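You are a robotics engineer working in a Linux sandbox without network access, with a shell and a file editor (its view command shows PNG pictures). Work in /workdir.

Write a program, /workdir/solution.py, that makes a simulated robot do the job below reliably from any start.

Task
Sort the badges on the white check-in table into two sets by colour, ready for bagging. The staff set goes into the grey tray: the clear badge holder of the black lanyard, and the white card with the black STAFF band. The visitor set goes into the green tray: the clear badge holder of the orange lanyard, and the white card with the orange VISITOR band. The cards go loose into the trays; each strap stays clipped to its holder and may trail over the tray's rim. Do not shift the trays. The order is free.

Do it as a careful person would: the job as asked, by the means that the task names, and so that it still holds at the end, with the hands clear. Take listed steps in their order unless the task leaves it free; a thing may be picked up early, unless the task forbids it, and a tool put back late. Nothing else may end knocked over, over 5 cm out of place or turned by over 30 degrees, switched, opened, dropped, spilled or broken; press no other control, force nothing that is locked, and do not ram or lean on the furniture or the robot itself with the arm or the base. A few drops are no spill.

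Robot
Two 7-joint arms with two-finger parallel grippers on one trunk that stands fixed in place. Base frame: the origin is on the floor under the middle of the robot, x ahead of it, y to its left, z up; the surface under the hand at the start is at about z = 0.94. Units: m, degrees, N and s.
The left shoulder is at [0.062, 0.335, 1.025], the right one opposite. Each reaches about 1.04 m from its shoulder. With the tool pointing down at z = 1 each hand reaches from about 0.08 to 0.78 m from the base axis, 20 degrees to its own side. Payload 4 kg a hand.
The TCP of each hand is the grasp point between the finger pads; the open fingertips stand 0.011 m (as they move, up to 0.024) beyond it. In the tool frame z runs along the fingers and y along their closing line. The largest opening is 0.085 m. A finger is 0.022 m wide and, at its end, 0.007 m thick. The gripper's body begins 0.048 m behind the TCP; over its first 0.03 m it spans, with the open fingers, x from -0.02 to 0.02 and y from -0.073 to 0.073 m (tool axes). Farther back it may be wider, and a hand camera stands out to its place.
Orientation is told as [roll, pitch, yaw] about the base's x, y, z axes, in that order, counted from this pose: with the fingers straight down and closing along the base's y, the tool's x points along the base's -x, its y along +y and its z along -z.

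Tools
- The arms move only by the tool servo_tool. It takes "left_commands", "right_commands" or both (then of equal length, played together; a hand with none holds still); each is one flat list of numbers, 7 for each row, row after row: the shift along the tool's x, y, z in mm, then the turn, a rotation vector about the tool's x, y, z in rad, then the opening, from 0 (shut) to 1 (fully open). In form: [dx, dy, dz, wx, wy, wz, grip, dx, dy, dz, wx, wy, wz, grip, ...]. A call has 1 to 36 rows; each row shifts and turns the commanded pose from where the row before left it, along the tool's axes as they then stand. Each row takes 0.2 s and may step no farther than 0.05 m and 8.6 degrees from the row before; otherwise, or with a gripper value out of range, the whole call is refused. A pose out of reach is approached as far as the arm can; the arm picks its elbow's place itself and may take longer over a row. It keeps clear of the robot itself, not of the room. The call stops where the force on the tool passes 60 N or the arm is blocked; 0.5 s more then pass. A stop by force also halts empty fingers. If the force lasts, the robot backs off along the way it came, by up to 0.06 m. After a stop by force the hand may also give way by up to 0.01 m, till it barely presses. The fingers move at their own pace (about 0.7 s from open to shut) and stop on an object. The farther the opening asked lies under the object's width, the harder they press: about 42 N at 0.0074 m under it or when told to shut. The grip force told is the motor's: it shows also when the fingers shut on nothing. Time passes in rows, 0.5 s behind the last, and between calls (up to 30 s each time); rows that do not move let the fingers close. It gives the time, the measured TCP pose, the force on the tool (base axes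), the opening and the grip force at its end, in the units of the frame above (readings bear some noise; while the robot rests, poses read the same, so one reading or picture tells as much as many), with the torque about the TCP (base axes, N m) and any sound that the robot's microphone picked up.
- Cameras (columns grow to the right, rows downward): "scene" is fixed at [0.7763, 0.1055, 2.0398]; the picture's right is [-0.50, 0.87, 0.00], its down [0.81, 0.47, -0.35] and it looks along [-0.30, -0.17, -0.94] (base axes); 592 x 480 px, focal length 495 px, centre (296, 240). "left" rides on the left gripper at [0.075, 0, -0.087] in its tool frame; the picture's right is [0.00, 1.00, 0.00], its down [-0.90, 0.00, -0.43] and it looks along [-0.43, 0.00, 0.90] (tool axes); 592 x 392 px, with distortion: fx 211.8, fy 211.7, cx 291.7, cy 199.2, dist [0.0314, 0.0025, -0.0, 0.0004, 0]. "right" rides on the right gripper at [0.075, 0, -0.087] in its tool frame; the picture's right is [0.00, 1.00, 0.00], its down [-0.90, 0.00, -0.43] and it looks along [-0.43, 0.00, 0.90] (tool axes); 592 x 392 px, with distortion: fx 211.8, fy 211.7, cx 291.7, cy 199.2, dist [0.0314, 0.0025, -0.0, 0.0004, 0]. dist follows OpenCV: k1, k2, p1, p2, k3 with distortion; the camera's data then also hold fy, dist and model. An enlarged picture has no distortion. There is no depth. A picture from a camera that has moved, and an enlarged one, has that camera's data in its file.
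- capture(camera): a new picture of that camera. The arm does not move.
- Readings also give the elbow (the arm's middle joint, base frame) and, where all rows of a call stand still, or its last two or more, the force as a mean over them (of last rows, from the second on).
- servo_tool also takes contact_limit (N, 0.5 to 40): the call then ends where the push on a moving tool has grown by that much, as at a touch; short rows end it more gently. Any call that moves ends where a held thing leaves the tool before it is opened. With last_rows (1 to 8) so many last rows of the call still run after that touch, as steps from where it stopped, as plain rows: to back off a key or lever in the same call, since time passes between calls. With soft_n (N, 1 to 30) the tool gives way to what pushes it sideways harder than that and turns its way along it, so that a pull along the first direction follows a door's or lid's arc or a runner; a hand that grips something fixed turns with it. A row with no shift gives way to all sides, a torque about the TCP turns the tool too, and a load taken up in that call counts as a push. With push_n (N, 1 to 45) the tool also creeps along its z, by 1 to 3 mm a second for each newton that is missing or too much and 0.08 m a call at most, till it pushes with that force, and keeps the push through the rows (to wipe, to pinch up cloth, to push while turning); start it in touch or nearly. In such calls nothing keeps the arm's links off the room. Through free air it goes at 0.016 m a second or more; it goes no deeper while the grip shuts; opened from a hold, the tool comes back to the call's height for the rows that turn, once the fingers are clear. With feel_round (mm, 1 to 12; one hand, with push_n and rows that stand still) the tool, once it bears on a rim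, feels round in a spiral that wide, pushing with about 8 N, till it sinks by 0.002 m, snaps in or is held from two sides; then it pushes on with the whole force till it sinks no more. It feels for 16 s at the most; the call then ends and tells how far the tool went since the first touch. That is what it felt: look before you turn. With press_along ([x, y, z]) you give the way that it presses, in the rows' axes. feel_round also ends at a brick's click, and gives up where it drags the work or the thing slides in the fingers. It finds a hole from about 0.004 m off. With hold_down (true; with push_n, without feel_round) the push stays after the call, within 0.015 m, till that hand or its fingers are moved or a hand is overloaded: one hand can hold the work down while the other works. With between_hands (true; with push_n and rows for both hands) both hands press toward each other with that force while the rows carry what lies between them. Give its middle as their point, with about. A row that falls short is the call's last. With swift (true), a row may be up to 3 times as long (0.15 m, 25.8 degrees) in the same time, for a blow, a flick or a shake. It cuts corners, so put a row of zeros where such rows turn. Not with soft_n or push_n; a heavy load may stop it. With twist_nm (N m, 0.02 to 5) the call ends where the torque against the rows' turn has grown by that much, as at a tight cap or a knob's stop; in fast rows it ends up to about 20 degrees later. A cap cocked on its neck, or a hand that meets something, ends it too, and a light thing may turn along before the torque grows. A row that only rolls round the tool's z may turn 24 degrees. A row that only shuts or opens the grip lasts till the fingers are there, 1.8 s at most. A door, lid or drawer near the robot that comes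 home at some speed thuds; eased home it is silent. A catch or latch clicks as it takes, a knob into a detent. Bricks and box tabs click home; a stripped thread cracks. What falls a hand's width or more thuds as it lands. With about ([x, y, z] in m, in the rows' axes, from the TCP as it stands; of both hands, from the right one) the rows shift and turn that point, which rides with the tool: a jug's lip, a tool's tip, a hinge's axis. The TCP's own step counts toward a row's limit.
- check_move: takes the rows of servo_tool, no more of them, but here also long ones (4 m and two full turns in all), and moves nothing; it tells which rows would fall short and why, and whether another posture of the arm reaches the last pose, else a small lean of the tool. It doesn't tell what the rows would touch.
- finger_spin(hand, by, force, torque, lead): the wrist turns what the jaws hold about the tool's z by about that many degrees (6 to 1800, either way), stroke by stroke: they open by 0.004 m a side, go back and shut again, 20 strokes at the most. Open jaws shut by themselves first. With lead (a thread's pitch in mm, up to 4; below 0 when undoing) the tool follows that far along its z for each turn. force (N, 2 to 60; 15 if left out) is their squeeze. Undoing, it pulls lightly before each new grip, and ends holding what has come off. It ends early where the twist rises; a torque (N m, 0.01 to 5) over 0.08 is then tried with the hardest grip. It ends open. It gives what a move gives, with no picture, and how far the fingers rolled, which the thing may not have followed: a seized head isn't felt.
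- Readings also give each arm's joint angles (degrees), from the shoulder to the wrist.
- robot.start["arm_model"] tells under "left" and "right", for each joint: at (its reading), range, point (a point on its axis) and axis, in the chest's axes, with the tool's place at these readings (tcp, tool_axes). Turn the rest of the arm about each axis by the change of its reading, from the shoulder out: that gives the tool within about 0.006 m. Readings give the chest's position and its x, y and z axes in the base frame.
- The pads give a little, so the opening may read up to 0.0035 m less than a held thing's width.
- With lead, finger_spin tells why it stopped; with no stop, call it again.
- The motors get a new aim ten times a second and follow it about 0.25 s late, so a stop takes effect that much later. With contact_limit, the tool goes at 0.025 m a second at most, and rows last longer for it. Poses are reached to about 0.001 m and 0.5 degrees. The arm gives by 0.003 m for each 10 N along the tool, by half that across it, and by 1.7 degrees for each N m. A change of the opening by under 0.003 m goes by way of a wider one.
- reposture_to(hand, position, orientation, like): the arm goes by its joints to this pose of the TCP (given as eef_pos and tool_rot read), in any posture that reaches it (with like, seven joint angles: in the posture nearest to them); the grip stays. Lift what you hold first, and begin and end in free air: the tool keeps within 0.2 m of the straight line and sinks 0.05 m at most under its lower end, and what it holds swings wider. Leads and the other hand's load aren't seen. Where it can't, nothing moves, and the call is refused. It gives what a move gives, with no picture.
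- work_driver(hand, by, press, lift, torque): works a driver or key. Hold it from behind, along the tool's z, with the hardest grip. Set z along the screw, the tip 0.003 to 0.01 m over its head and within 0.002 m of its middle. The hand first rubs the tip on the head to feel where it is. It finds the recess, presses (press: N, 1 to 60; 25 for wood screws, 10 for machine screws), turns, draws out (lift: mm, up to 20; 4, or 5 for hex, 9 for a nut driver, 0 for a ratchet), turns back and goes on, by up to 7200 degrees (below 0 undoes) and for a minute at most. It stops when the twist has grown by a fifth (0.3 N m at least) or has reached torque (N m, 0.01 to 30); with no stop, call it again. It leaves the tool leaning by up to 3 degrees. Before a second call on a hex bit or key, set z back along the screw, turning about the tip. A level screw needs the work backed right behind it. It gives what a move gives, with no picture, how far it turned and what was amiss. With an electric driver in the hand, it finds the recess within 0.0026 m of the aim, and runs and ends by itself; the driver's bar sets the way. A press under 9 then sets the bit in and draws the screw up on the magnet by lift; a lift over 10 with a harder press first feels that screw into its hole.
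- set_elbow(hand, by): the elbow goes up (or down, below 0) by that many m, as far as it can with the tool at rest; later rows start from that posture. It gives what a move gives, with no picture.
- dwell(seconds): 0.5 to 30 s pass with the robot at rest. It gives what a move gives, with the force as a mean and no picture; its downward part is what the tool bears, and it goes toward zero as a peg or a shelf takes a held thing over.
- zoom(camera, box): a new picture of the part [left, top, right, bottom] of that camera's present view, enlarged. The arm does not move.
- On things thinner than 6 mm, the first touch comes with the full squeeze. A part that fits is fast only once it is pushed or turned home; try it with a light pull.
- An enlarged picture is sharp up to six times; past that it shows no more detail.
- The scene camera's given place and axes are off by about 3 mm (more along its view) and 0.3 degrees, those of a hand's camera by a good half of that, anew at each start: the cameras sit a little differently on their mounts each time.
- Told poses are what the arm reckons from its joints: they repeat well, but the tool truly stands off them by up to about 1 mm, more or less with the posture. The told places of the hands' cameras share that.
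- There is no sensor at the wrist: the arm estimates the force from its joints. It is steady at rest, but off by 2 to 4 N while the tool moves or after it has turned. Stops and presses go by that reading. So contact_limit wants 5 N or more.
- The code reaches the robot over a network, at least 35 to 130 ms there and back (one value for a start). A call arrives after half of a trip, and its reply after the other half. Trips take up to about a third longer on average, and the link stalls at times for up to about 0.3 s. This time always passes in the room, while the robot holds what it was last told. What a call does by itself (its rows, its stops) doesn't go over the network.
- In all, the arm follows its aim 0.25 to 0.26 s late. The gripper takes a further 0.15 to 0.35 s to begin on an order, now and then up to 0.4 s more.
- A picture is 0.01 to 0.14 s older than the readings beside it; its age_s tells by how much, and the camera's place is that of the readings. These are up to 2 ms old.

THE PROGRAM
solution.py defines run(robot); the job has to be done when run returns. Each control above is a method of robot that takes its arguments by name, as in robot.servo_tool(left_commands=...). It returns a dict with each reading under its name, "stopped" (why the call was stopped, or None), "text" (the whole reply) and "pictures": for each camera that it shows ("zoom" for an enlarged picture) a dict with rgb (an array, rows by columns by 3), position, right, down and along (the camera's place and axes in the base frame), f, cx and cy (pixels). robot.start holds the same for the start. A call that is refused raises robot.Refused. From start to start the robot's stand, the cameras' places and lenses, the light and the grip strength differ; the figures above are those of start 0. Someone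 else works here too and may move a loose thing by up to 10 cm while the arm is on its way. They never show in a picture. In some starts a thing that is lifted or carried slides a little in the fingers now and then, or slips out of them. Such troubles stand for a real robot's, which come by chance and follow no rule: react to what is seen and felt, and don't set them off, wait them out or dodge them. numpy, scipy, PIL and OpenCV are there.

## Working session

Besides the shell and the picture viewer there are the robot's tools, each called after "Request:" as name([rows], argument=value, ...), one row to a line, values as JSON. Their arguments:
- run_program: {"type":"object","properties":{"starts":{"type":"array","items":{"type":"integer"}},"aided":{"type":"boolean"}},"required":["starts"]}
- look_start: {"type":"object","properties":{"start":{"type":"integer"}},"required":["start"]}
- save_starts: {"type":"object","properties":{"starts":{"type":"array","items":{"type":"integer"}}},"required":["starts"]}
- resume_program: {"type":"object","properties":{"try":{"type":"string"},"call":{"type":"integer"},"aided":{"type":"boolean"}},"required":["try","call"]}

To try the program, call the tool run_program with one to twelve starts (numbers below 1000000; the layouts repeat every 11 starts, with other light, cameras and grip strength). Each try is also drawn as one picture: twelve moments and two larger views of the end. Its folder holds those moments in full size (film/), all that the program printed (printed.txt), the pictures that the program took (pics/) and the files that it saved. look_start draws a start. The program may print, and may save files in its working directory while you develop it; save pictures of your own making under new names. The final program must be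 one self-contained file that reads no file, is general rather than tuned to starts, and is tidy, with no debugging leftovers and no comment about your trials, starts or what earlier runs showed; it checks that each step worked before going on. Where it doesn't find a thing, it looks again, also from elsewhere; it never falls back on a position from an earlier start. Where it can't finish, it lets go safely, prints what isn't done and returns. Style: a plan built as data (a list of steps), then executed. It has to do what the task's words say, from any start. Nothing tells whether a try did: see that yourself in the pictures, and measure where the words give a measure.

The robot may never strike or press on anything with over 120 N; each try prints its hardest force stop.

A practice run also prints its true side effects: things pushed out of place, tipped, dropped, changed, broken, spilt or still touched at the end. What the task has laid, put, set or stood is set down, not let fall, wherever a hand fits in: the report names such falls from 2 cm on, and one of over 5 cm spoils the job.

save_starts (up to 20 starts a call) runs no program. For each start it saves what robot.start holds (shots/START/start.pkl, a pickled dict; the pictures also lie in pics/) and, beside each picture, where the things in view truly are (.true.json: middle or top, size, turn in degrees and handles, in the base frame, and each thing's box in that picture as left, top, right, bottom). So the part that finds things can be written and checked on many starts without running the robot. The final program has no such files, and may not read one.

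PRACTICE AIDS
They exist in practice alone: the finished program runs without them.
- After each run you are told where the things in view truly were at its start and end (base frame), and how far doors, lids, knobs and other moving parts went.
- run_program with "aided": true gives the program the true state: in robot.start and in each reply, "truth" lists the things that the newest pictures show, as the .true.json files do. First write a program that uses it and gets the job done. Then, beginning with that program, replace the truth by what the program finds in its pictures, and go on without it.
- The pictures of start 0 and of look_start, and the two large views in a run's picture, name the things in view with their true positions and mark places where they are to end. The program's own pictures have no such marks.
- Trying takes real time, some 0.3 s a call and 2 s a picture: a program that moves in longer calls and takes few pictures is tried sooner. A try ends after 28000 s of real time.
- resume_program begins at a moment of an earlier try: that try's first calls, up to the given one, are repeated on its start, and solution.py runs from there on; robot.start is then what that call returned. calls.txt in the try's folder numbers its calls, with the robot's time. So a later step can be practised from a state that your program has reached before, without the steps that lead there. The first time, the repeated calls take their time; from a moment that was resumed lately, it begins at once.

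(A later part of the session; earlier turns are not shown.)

```bash
cd /workdir && ls && ls dev src runs && cat build.sh && wc -l src/* && cat src/a_head.py src/b_vision.py
```

```text
build.sh
dev
pics
runs
shots
solution.py
src
start0
viz
dev:
exp1.py
exp2.py
exp3.py
exp4.py
exp5.py
exp6.py
exp7.py
geo.py
harness.py
lg.sh
lib0.py
patches.py
sheet.py
src_v1
sub.py
sum.py
th.py
tr.py
traydbg.py
tv.py
x1.py
x2.py
x3.py
x4.py
x5.py
x6.py
x7.py

runs:
002_start0
003_start0
004_start0
005_start0
006_start0
007_start2
008_start1
008_start2
008_start3
009_start10
009_start11
009_start4
009_start5
009_start6
009_start7
009_start8
009_start9
010_start0
010_start4
010_start5
011_start20
011_start21
011_start22
011_start23
011_start24
011_start25
011_start26
011_start27
012_start22
013_start22
014_start22
015_start20
015_start22
015_start24
016_start22
017_start20
017_start22
018_start28
018_start29
018_start30
018_start31
018_start32
018_start33
018_start34
018_start35
019_start30
020_start30
021_start28
022_start28
022_start30
022_start33
022_start35

src:
a_head.py
b_vision.py
c_arm.py
d_job.py
#!/bin/sh
cd /workdir; cat src/a_head.py src/b_vision.py src/c_arm.py src/d_job.py $@ > solution.py; python3 -c "import solution" && wc -l solution.py
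   87 src/a_head.py
  316 src/b_vision.py
  180 src/c_arm.py
  450 src/d_job.py
 1033 total
"""Sorts the staff and the visitor badge set into their trays.

The scene camera finds the things and the hand camera aims each grip. A holder is taken by its
sides where it lies. A card is too thin for a firm grip on the table, so the fingertips first
slide it until it juts out over the table's edge, and it is taken by its sides there.
Lengths are in m, angles in degrees and forces in N, unless a name says otherwise.
"""
from collections import Counter, namedtuple
from itertools import dropwhile, product

import cv2
import numpy as np
from scipy.optimize import least_squares
from scipy.spatial import ConvexHull
from scipy.spatial.transform import Rotation

Item = namedtuple("Item", "name kind colour tray")
ITEMS = [
    Item("STAFF card", "card", "black", "grey"),
    Item("VISITOR card", "card", "orange", "green"),
    Item("holder of the black lanyard", "holder", "black", "grey"),
    Item("holder of the orange lanyard", "holder", "orange", "green"),
]

TABLE_Z = 0.94
FLOOR_Z = TABLE_Z + 0.003
RIM_Z = TABLE_Z + 0.05
HALF_SIZE = {"card": (0.0428, 0.027), "holder": (0.052, 0.036), "tray": (0.13, 0.10)}
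THICKNESS = {"card": 0.001, "holder": 0.003}


class Setback(Exception):
    """A step did not work out; the hand has to withdraw and look again."""


# ---------------------------------------------------------------- plane geometry

def wrap(angle):
    return (angle + 180.0) % 360.0 - 180.0


def unit(angle):
    return np.array([np.cos(np.radians(angle)), np.sin(np.radians(angle))])


def bearing(vector):
    return float(np.degrees(np.arctan2(vector[1], vector[0])))


def grid(first, second):
    return np.stack(np.meshgrid(first, second, indexing="ij"), -1)


def lattice(u_from, u_to, v_from, v_to, step=0.002):
    return grid(np.arange(u_from, u_to + 1e-9, step), np.arange(v_from, v_to + 1e-9, step))


def corners(kind):
    return np.array([[1, 1], [-1, 1], [-1, -1], [1, -1]]) * HALF_SIZE[kind]


def face(kind):
    """A grid of points all over a thing."""
    return lattice(-1, 1, -1, 1, 0.2) * HALF_SIZE[kind]


class Frame:
    """A place and a direction on the table: u runs along the direction, v to its left."""

    def __init__(self, xy, yaw):
        self.xy, self.yaw = np.array(xy, float), float(wrap(yaw))
        self.axes = np.array([unit(yaw), unit(yaw + 90)])

    def to_base(self, uv):
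        return self.xy + np.asarray(uv) @ self.axes

    def to_local(self, xy):
        return (np.asarray(xy) - self.xy) @ self.axes.T

    def moved(self, u=0.0, v=0.0, turn=0.0):
        return Frame(self.to_base([u, v]), self.yaw + turn)

    def outside(self, kind, xy):
        """How far points lie outside the outline of such a thing here; below 0 inside it."""
        return (np.abs(self.to_local(xy)) - HALF_SIZE[kind]).max(-1)


# ---------------------------------------------------------------- vision

Thing = namedtuple("Thing", "kind frame score scale orangeness")
LIGHT, BLUE, RED, SEEN = range(4)
ROWS_ABOVE_FINGERS = 215


def log_colours(picture):
    return np.log(np.asarray(picture["rgb"], np.float32) + 8)


def table_colour(picture):
    """The table is the bulk of a picture's bright part."""
    colours = log_colours(picture)[::3, ::3].reshape(-1, 3)
    light = colours.mean(1)
    return np.median(colours[light > np.percentile(light, 90) - 0.4], 0)


class View:
    """A picture as lightness, blueness and redness relative to the table's colour."""

    def __init__(self, picture, table=None):
        self.picture = picture
        self.table = table_colour(picture) if table is None else table
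        r, g, b = np.moveaxis(log_colours(picture) - self.table, -1, 0)
        self.channels = np.dstack([(r + g + b) / 3, b - (r + g) / 2, r - g, np.ones_like(r)])
        self.eye = np.array(picture["position"], float)

    def pixels(self, xy, z):
        camera = self.picture
        rays = np.concatenate([xy, np.full(np.shape(xy)[:-1] + (1,), z)], -1) - self.eye
        depth = np.maximum(rays @ camera["along"], 1e-3)
        x, y = rays @ camera["right"] / depth, rays @ camera["down"] / depth
        if camera.get("dist") is not None:
            k1, k2, p1, p2, k3 = camera["dist"]
            r2 = x * x + y * y
            gain = 1 + r2 * (k1 + r2 * (k2 + r2 * k3))
            x, y = (x * gain + 2 * p1 * x * y + p2 * (r2 + 2 * x * x),
                    y * gain + 2 * p2 * x * y + p1 * (r2 + 2 * y * y))
        return np.stack([camera["cx"] + camera["f"] * x,
                         camera["cy"] + camera.get("fy", camera["f"]) * y], -1)

    def sample(self, xy, z):
        """The channels at a grid of points at height z; all zero outside the picture."""
        where = np.clip(self.pixels(xy, z) - 0.5, -9, 9999).astype(np.float32)
        return cv2.remap(self.channels, where, None, cv2.INTER_LINEAR)

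    def expose_like(self, other, area):
        """Evens out the difference in exposure to another view, over a grid of points."""
        mine, theirs = self.sample(area, TABLE_Z), other.sample(area, TABLE_Z)
        shared = np.minimum(mine, theirs)[..., SEEN] > 0.99
        bright = shared & (theirs[..., LIGHT] >= np.median(theirs[shared, LIGHT]))
        self.channels[..., :SEEN] += np.median((theirs - mine)[bright, :SEEN], 0)


def is_orange(colour):
    return (colour[..., RED] > 0.3) & (colour[..., BLUE] < -0.25)


def is_green(colour):
    return (colour[..., RED] < -0.24) & (colour[..., RED] + colour[..., BLUE] < -0.14)


def is_black(colour):
    return (colour[..., LIGHT] < -0.8) & ~is_green(colour) & ~is_orange(colour)


def is_grey(colour):
    return (colour[..., LIGHT] < -0.45) & (colour[..., BLUE] - colour[..., RED] / 2 > 0.18) & ~is_green(colour)


def whiteness(colour):
    return colour[..., LIGHT] + colour[..., BLUE] * 2 / 3


def ramp(value, low, high):
    return np.clip((value - low) / (high - low), 0, 1)


class BoxMeans:
    """Mean colour of a box (in mm) laid round every second cell of a top view at once."""
    REACH_MM = 60

    def __init__(self, top, cell_mm):
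        sums = np.moveaxis(cv2.integral(top, sdepth=cv2.CV_32F), -1, 0)
        self.phases = {(u, v): sums[:, u::2, v::2].copy() for u in (0, 1) for v in (0, 1)}
        self.cell_mm, self.border = cell_mm, round(self.REACH_MM / cell_mm)
        self.shape = [(size + 1) // 2 - self.border for size in sums.shape[1:]]

    def __call__(self, u_span, v_span):
        (u0, u1), (v0, v1) = (sorted(self.border + round(end / self.cell_mm) for end in span)
                              for span in (u_span, v_span))
        a, b, c, d = (self.phases[u % 2, v % 2][:, u // 2:, v // 2:][:, :self.shape[0], :self.shape[1]]
                      for u, v in ((u1, v1), (u0, v1), (u1, v0), (u0, v0)))
        return np.moveaxis((a - b - c + d) / ((u1 - u0) * (v1 - v0)), 0, -1)

    def across_side(self, u_span, v, depth):
        """The colours just inside and just outside a stretch of a long side."""
        out = np.sign(v) * depth
        return self(u_span, (v - out, v)), self(u_span, (v, v + out))

    def across_end(self, u, v_span, depth):
        out = np.sign(u) * depth
        return self((u - out, u), v_span), self((u, u + out), v_span)


def holder_score(mean):
    """Clear plastic: bluer than the table, lighter than a tray, and so all round its outline."""
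    def plastic(colour):
        return (ramp(colour[..., BLUE], 0.01, 0.06) * ramp(colour[..., LIGHT], -0.85, -0.65)
                * (np.abs(colour[..., RED]) < 0.25))

    outline = [mean.across_side(u, v, 6) for u in ((-48, -16), (-16, 16), (16, 48)) for v in (-36, 36)]
    outline += [mean.across_end(u, v, 6) for u in (-52, 52) for v in ((-32, -4), (4, 32))]
    edges = [plastic(inner) * np.maximum(ramp((inner - outer)[..., BLUE], 0.015, 0.085),
                                         ramp((inner - outer)[..., LIGHT], 0.2, 0.5))
             for inner, outer in outline]
    face = [plastic(mean(u, v)) for u in ((-44, -16), (-16, 16), (16, 44)) for v in ((-28, 0), (0, 28))]
    return np.mean(edges, 0) * ramp(np.mean(face, 0), 0.1, 0.6)


def card_score(mean):
    """A white rectangle with a number and, along its +v side, a band with lettering."""
    thirds = ((-42, -14), (-14, 14), (14, 42))
    band = [ramp(whiteness(mean(u, (0, 6)) - mean(u, (8, 26))), 0.1, 0.45) for u in thirds]
    plain = [mean.across_side(u, -27, 4) for u in thirds] + [mean.across_end(u, (-26, 6), 4) for u in (-43, 43)]
    dyed = [mean.across_side((-42, 42), 27, 4)] + [mean.across_end(u, (8, 26), 4) for u in (-43, 43)]
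    edges = [ramp(whiteness(inner - outer), 0.01, 0.09) for inner, outer in plain]
    edges += [ramp(np.abs(inner - outer)[..., :SEEN].max(-1), 0.08, 0.3) for inner, outer in dyed]
    band_ends = np.maximum(whiteness(mean((-42, -34), (10, 24))), whiteness(mean((34, 42), (10, 24))))
    lettering = ramp(whiteness(mean((-24, 24), (12, 22))) - band_ends, 0.03, 0.2)
    number = ramp(whiteness(mean((6, 20), (-18, 4)) - mean((-36, 2), (-16, 0))), 0.02, 0.1)
    return np.mean(band, 0) * np.mean(edges, 0) * (2 + lettering + number) / 4


SCORES = {"card": card_score, "holder": holder_score}


def score_at(view, kind, frame, z):
    cells = (np.arange(2 * BoxMeans.REACH_MM) + 0.5 - BoxMeans.REACH_MM) / 1000
    return float(SCORES[kind](BoxMeans(view.sample(frame.to_base(grid(cells, cells)), z), 1))[0, 0])


def rough_places(view, kind, area, z, yaws):
    """The best few places for such a thing among the points of an area, in any of these turns."""
    cell, border, found = 0.002, BoxMeans.REACH_MM / 1000, []
    for yaw in yaws:
        turned = Frame([0, 0], yaw)
        low, high = turned.to_local(area).min(0) - 0.015, turned.to_local(area).max(0) + 0.015
        cells = [np.arange(a - border, b + border, cell) + cell / 2 for a, b in zip(low, high)]
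        score = SCORES[kind](BoxMeans(view.sample(turned.to_base(grid(*cells)), z), 1000 * cell))
        score = cv2.GaussianBlur(score.astype(np.float32), (3, 3), 0.5)
        peaks = (score > 0.3) & (score == cv2.dilate(score, np.ones((7, 7))))
        found += [(score[tuple(at)], Frame(turned.to_base(low + 2 * cell * at), yaw)) for at in np.argwhere(peaks)]
    places = []
    for _, frame in sorted(found, key=lambda entry: -entry[0]):
        if (np.abs(area - frame.xy).max(-1).min() < 0.02
                and all(np.linalg.norm(frame.xy - other.xy) > 0.02 for other in places)):
            places.append(frame)
    return places[:6]


def fit_outline(view, kind, frame, z):
    """Snaps a rough place to the outline; also gives its scale and the share of it that fits."""
    half, scale = np.array(HALF_SIZE[kind]), 1.0
    across = np.arange(-24, 25) * 0.00025
    step = np.r_[np.ones(6), 0, -np.ones(6)]
    for _ in range(3):
        rows, shifts = [], []
        for axis, sign, part in product((0, 1), (-1, 1), (-0.72, -0.36, 0, 0.36, 0.72)):
            normal, tangent = sign * np.eye(2)[axis], np.eye(2)[1 - axis]
            middle = (normal + part * tangent) * half * scale
            stretch = grid(across, np.linspace(-0.18, 0.18, 16) * half[1 - axis]) @ [normal, tangent]
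            profile = view.sample(frame.to_base(middle + stretch), z).mean(1)
            if profile[:, SEEN].min() > 0.99:
                profile = profile * [1, 3, 1, 0]
                contrast = profile[:12].mean(0) - profile[-12:].mean(0)
                shifts.append(across[6 + np.argmax(np.correlate(profile @ contrast, step))])
                rows.append([*normal, middle[0] * normal[1] - middle[1] * normal[0], middle @ normal])
        if len(rows) < 10:
            return frame, scale, 0.0
        fit = least_squares(lambda p: np.r_[np.array(rows) @ p - shifts, 0.005 * p[3]], np.zeros(4),
                            loss="soft_l1", f_scale=0.0003, x_scale=[1, 1, 25, 25], gtol=1e-12)
        du, dv, turn, growth = fit.x
        frame, scale = frame.moved(du, dv, np.degrees(turn)), scale * (1 + growth)
    return frame, scale, np.sum(np.abs(fit.fun[:-1]) < 0.001) / 20


def roughness(patch):
    """How much the lightness wavers across a patch sampled in mm; high on a metal hook."""
    return float(np.abs(np.diff(patch[:, ::2, LIGHT], 2, axis=1)).mean())


def strap_orangeness(view, frame, z):
    """Above 0 where the hook at the frame's -u end leads to an orange strap."""
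    rays = []
    for swing in range(-96, 97, 8):
        ray = view.sample(frame.moved(-0.045, turn=180 + swing).to_base(lattice(0, 0.08, -0.007, 0.007, 0.001)), z)
        orange, black = ((mask[32:40].mean() + mask[58:76].mean() - mask[8:26].mean()) / 2
                         for mask in (is_orange(ray), is_black(ray)))
        rays.append((3 * roughness(ray[2:30]) + max(orange, black / 2), orange - max(black, 0.1)))
    return max(rays)[1]


def describe(view, kind, frame, z):
    """The thing at about this place; a holder's u points away from its hook."""
    frame, scale, fitting = fit_outline(view, kind, frame, z)
    score = score_at(view, kind, frame, z) * ramp(fitting, 0.2, 0.7) * ramp(abs(scale - 1), 0.2, 0.05)
    if kind == "card":
        band = view.sample(frame.to_base(lattice(-0.04, 0.04, 0.01, 0.024)), z)
        return Thing(kind, frame, score, scale, np.median(band[..., RED]) - 0.15)
    slot = lattice(-0.051, -0.041, -0.012, 0.012, 0.001)
    hook, turn = max((roughness(view.sample(frame.moved(turn=turn).to_base(slot), z)), turn) for turn in (0, 180))
    frame = frame.moved(turn=turn)
    return Thing(kind, frame, score * ramp(hook, -0.03, 0.06), scale, strap_orangeness(view, frame, z))


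def distinct(things):
    """The believable things, best first, without those that overlap a better one of their kind."""
    kept = []
    for thing in sorted(things, key=lambda thing: abs(thing.scale - 1) - thing.score):
        core = thing.frame.to_base(0.8 * face(thing.kind))
        if thing.score > 0.55 and all(other.kind != thing.kind or other.frame.outside(other.kind, core).min() > 0
                                      for other in kept):
            kept.append(thing)
    return kept


def find_things(view, kind, area, yaws=None):
    """The cards or holders whose middles lie in an area (a list of points), best first."""
    z = TABLE_Z + THICKNESS[kind]
    if yaws is None:
        yaws = np.arange(0, 360 if kind == "card" else 180, 7.5)
    return distinct(describe(view, kind, frame, z) for frame in rough_places(view, kind, area, z, yaws))


def find_near(view, kind, frame):
    """The exact place of a thing that lies at about this frame, facing the same way; or None."""
    area = frame.to_base(lattice(-0.01, 0.01, -0.01, 0.01, 0.01)).reshape(-1, 2)
    yaws = [frame.yaw + end + turn for end in (0, 180) for turn in (-14, -7, 0, 7, 14)]
    for thing in find_things(view, kind, area, yaws):
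        return thing.frame.moved(turn=180 * (abs(wrap(thing.frame.yaw - frame.yaw)) > 90))
    return None


def find_tray(view, colour):
    """Fits a tray's silhouette to a patch of its colour; gives its frame or None."""
    cell = 0.002
    points = lattice(0.2, 1.25, -0.7, 0.7, cell)
    top = cv2.blur(view.sample(points, RIM_Z), (3, 3))
    mask = (is_green if colour == "green" else is_grey)(top).astype(np.uint8)
    disc = cv2.getStructuringElement(cv2.MORPH_ELLIPSE, (19, 19))
    mask = cv2.morphologyEx(cv2.medianBlur(mask, 5), cv2.MORPH_CLOSE, disc)
    cv2.drawContours(mask, cv2.findContours(mask, cv2.RETR_EXTERNAL, cv2.CHAIN_APPROX_NONE)[0], -1, 1, -1)
    mask = cv2.morphologyEx(mask, cv2.MORPH_OPEN, disc)
    well_seen = cv2.erode(top[..., SEEN], np.ones((7, 7))) > 0.99
    shrink = (view.eye[2] - RIM_Z) / (view.eye[2] - TABLE_Z)

    def misfit(pose, outline):
        rim = Frame(pose[:2], pose[2]).to_base(corners("tray"))
        foot = view.eye[:2] + (rim - view.eye[:2]) * shrink
        hull = ConvexHull(np.vstack([rim, foot])).equations
        return (outline @ hull[:, :2].T + hull[:, 2]).max(1)

    best, most = None, 0.42
    for contour in cv2.findContours(mask, cv2.RETR_EXTERNAL, cv2.CHAIN_APPROX_NONE)[0]:
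        columns, rows = contour[::2, 0].T
        outline = points[rows, columns][well_seen[rows, columns]]
        if not 0.025 < cv2.contourArea(contour) * cell ** 2 < 0.085 or len(outline) < 80:
            continue
        middle, _, yaw = cv2.minAreaRect(outline.astype(np.float32))
        for turn in (0, 90):
            fit = least_squares(misfit, [*middle, yaw + turn], args=(outline,), loss="cauchy",
                                f_scale=0.003, x_scale=[1, 1, 500])
            matched = np.sum(np.abs(fit.fun) < 0.005) * 2 * cell
            if matched > most and np.mean(fit.fun > 0.015) < 0.15:
                best, most = Frame(fit.x[:2], fit.x[2]), matched
    return best


def find_edge(view, guess, depth, length, z=TABLE_Z):
    """A straight edge near a guess, as a frame whose u points from dark to light; or None."""
    points = grid(np.arange(-depth - 0.01, depth + 0.01, 0.0005), np.linspace(-length, length, 80))
    top = view.sample(guess.to_base(points), z)
    light = np.clip(top[..., LIGHT], -0.9, 0.1)
    rise = cv2.filter2D(light, -1, np.r_[-np.ones(8), 0, np.ones(8)][:, None] / 8)
    usable = ((top[..., SEEN] > 0.99) & ~is_orange(top)).astype(np.uint8)
    rise *= cv2.erode(usable, np.ones((21, 1)), borderValue=0)
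    marks = points[(rise > 0.15) & (rise == cv2.dilate(rise, np.ones((121, 1))))]
    best = np.zeros(len(marks), bool)
    for slope in np.arange(-0.4, 0.4, 0.005) if len(marks) else ():
        offset = marks[:, 0] - slope * marks[:, 1]
        near = np.abs(offset[:, None] - offset) < 0.002
        best = max(best, near[near.sum(1).argmax()], key=np.sum)
    if best.sum() < 24:
        return None
    slope, offset = np.polyfit(marks[best, 1], marks[best, 0], 1)
    return guess.moved(offset, turn=-np.degrees(np.arctan(slope)))


def find_walls(view, tray, half):
    """Corrects a tray's frame by its side walls and the foot of its near wall, seen from before that."""
    walls = [(tray.moved(0.025 - half[0], side * half[1], side * 90), RIM_Z) for side in (-1, 1)]
    walls += [(tray.moved(-half[0], side * (half[1] - 0.028), 180), TABLE_Z) for side in (-1, 1)]
    rows, shifts = [[0, 0, 0.02]], [0]
    for guess, z in walls:
        edge = find_edge(view, guess, 0.025, 0.018, z)
        if edge and abs(wrap(edge.yaw - guess.yaw)) < 6:
            rows.append([*guess.axes[0], guess.to_local(tray.xy)[1]])
            shifts.append(guess.to_local(edge.xy)[0])
    fit = np.linalg.lstsq(rows, shifts, rcond=None)[0]
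    if len(rows) < 4 or np.abs(rows @ fit - shifts).max() > 0.006:
        return None
    return Frame(tray.xy + fit[:2], tray.yaw + np.degrees(fit[2]))
```

```bash
cd /workdir && cat src/c_arm.py
```

```text
# ---------------------------------------------------------------- arms

DOWN = np.diag([-1.0, 1.0, -1.0])
FULL_OPENING = 0.085
FULL_SQUEEZE = 0.0074
FINGER_HALF = 0.011
WRIST_TO_TCP = 0.31
EASY_REACH, FULL_REACH = (0.29, 0.68), (0.265, 0.722)
EASY_TWIST, FULL_TWIST = 135, 165
REST_POSTURE = [-50, 5, 0, 80, 0, 95, 0]
MOST_ROWS = 36


def tip_reach(opening):
    """How far the fingertips stand beyond the TCP."""
    return np.interp(opening, [0, 0.054, 0.072, FULL_OPENING], [0.024, 0.0202, 0.016, 0.011])


class Pose:
    """A tool pose. The camera's side faces the heading, and the fingers slant that way by the pitch."""

    def __init__(self, position, heading, pitch):
        self.position, self.heading, self.pitch = np.array(position, float), heading, pitch
        self.rotation = Rotation.from_euler("yz", [pitch, heading + 180], degrees=True).as_matrix() @ DOWN

    def at_height(self, z):
        return Pose([*self.position[:2], z], self.heading, self.pitch)

    def hand_points(self, opening):
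        """Points on the outside of the fingers and of the gripper's body."""
        z = np.arange(tip_reach(opening), -0.16, -0.005)
        x = np.interp(z, [-0.085, -0.075, -0.04, -0.02], [0.042, 0.02, 0.02, FINGER_HALF])
        y = np.interp(z, [-0.1, -0.078, -0.04, -0.015, 0], [0.042, 0.073, 0.073, opening / 2 + 0.012, opening / 2 + 0.007])
        ring = [np.c_[a * x, b * y, z] for a, b in product((-1, 1), (-1, 0, 1))]
        return self.position + np.vstack(ring) @ self.rotation.T


class Arm:
    def __init__(self, robot, name):
        self.robot, self.name, self.side = robot, name, 1 if name == "left" else -1
        self.shoulder = np.add(robot.start["chest position"], [0.062, 0.335 * self.side, 0])
        self.reply, self.opening, self.strength, self.parked = robot.start, FULL_OPENING, None, False

    def read(self, reading):
        return self.reply[f"{self.name}_{reading}"]

    @property
    def rotation(self):
        return Rotation.from_euler("xyz", self.read("tool_rot"), degrees=True).as_matrix() @ DOWN

    @property
    def pose(self):
        front = self.rotation[:, 0]
        return Pose(self.read("eef_pos"), bearing(front), np.degrees(np.arcsin(front[2])))

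    def wrist(self, pose):
        return pose.position - WRIST_TO_TCP * pose.rotation[:, 2] - self.shoulder

    def twist(self, pose):
        """About how far the last joint is turned from the middle of its range."""
        return wrap(pose.heading - bearing(self.wrist(pose)))

    def within_reach(self, pose):
        """The pose, drawn in toward the shoulder if the arm would be stretched out for it."""
        x, y, z = self.wrist(pose)
        excess = np.hypot(x, y) - np.sqrt(max(EASY_REACH[1] ** 2 - z ** 2, 0))
        return Pose(pose.position - max(excess, 0) * np.r_[unit(bearing([x, y])), 0], pose.heading, pose.pitch)

    def along(self, way, step, turn):
        """Poses along a way, turning so that the last joint never passes its stop."""
        for start, end in zip(way, way[1:]):
            first, last = (np.r_[pose.position, bearing(self.wrist(pose)) + self.twist(pose), pose.pitch]
                           for pose in (start, end))
            change = last - first
            count = int(np.ceil(max(np.linalg.norm(change[:3]) / step, np.abs(change[3:]).sum() / turn, 1)))
            for values in np.linspace(first, last, count + 1)[1:]:
                yield Pose(values[:3], *values[3:])

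    def rows(self, way, step, turn=7.5):
        rows, position, rotation = [], self.pose.position, self.rotation
        for pose in self.along([self.pose, *way], step, turn):
            rows.append([*1000 * rotation.T @ (pose.position - position),
                         *Rotation.from_matrix(rotation.T @ pose.rotation).as_rotvec()])
            position, rotation = pose.position, pose.rotation
        return rows

    def commands(self, rows):
        return {f"{self.name}_commands": [float(value) for row in rows for value in (*row, self.opening / FULL_OPENING)]}

    def play(self, rows, **options):
        """Gives the reason if the rows were stopped."""
        self.parked = False
        for first in range(0, len(rows), MOST_ROWS):
            self.reply = self.robot.servo_tool(**self.commands(rows[first:first + MOST_ROWS]), **options)
            if self.reply["stopped"]:
                return self.reply["stopped"]
        return None

    def strain(self, way):
        """How near a way takes the arm to its limits: 0 when it is at ease, 1 when it reaches them."""
        poses = list(self.along([way[0], *way], 0.05, 20))
        reach = np.interp([np.linalg.norm(self.wrist(pose)) for pose in poses], sorted(EASY_REACH + FULL_REACH), [1, 0, 0, 1])
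        return max(reach.max(), ramp(max(abs(self.twist(pose)) for pose in poses), EASY_TWIST, FULL_TWIST))

    def can_follow(self, way):
        if self.strain(way) >= 1:
            return False
        answer = self.robot.check_move(**self.commands(self.rows(way, 0.15, 45)[:MOST_ROWS]))
        return f"{self.name} hand would fall short" not in answer

    def move(self, *way, step=0.04):
        stopped = self.play(self.rows(way, step))
        if stopped or np.linalg.norm(self.pose.position - way[-1].position) > 0.008:
            raise Setback(stopped or f"the {self.name} hand fell short")

    def lower(self, pose, past=0.001):
        """Goes gently down to a pose, or so far past it, until it touches; gives how far above it ended."""
        for _ in range(2):
            if np.linalg.norm(self.pose.position - pose.position) > 0.012:
                self.play(self.rows([pose.at_height(pose.position[2] + 0.008)], 0.005), contact_limit=8)
            self.play(self.rows([pose.at_height(pose.position[2] - past)], 0.002), contact_limit=6)
            if self.pose.position[2] < pose.position[2] + 0.003:
                break
        return self.pose.position[2] - pose.position[2]

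    def pressing(self, push):
        return {"push_n": push, "press_along": (-self.rotation[2]).tolist()} if push else {}

    def glide(self, pose, push=None):
        """Moves the empty hand. Pressed fingertips feel like a hold, so a stop for its loss is passed over."""
        for _ in range(5):
            stopped = self.play([[0] * 6] * (6 if push else 0) + self.rows([pose], 0.008, 6), **self.pressing(push))
            if "left the tool" not in (stopped or ""):
                break
        return stopped

    def wipe(self, way, push):
        """Follows a way along the surface that the fingertips touch; gives the reason if it was stopped."""
        return next(filter(None, (self.glide(pose.at_height(self.pose.position[2]), push) for pose in way)), None)

    def lift(self, height):
        self.glide(self.pose.at_height(self.pose.position[2] + height))

    def set_jaws(self, opening, push=None):
        """With a push, the fingertips stay pressed on the surface while they move."""
        self.opening = float(np.clip(opening, 0, FULL_OPENING))
        for _ in range(2):
            if not self.play(np.zeros((9 if push else 5, 6)), **self.pressing(push)):
                break

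    def squeeze(self, width, force, push=None):
        self.set_jaws(width - FULL_SQUEEZE * min(1, force / self.strength), push)

    def holds(self, kind):
        return (abs(self.read("width") - 2 * HALF_SIZE[kind][1]) < 0.004
                and self.read("width") > self.opening and self.read("gripper_force") > 0.9)

    def measure_strength(self):
        self.opening = 0
        self.play(np.zeros((8, 6)))
        self.strength = max(self.read("gripper_force"), 8)
        self.set_jaws(FULL_OPENING)

    def park(self):
        """Takes the hand up and out to the side, clear of the scene camera's view."""
        if self.parked:
            return
        rest = Pose([0.28, 0.61 * self.side, 1.15], 50 * self.side, 0)
        clear = self.pose.at_height(max(self.pose.position[2], RIM_Z + 0.035))
        self.play(self.rows([clear, self.within_reach(clear.at_height(1.13))], 0.025))
        for _ in range(2):
            try:
                self.reply = self.robot.reposture_to(hand=self.name, position=rest.position.tolist(),
                                                     orientation=[0, 0, wrap(rest.heading + 180)], like=REST_POSTURE)
                break
            except self.robot.Refused:
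                self.play(self.rows([Pose([0.45, 0.3 * self.side, 1.15], 0, 0), rest], 0.04))
        self.parked = True
```

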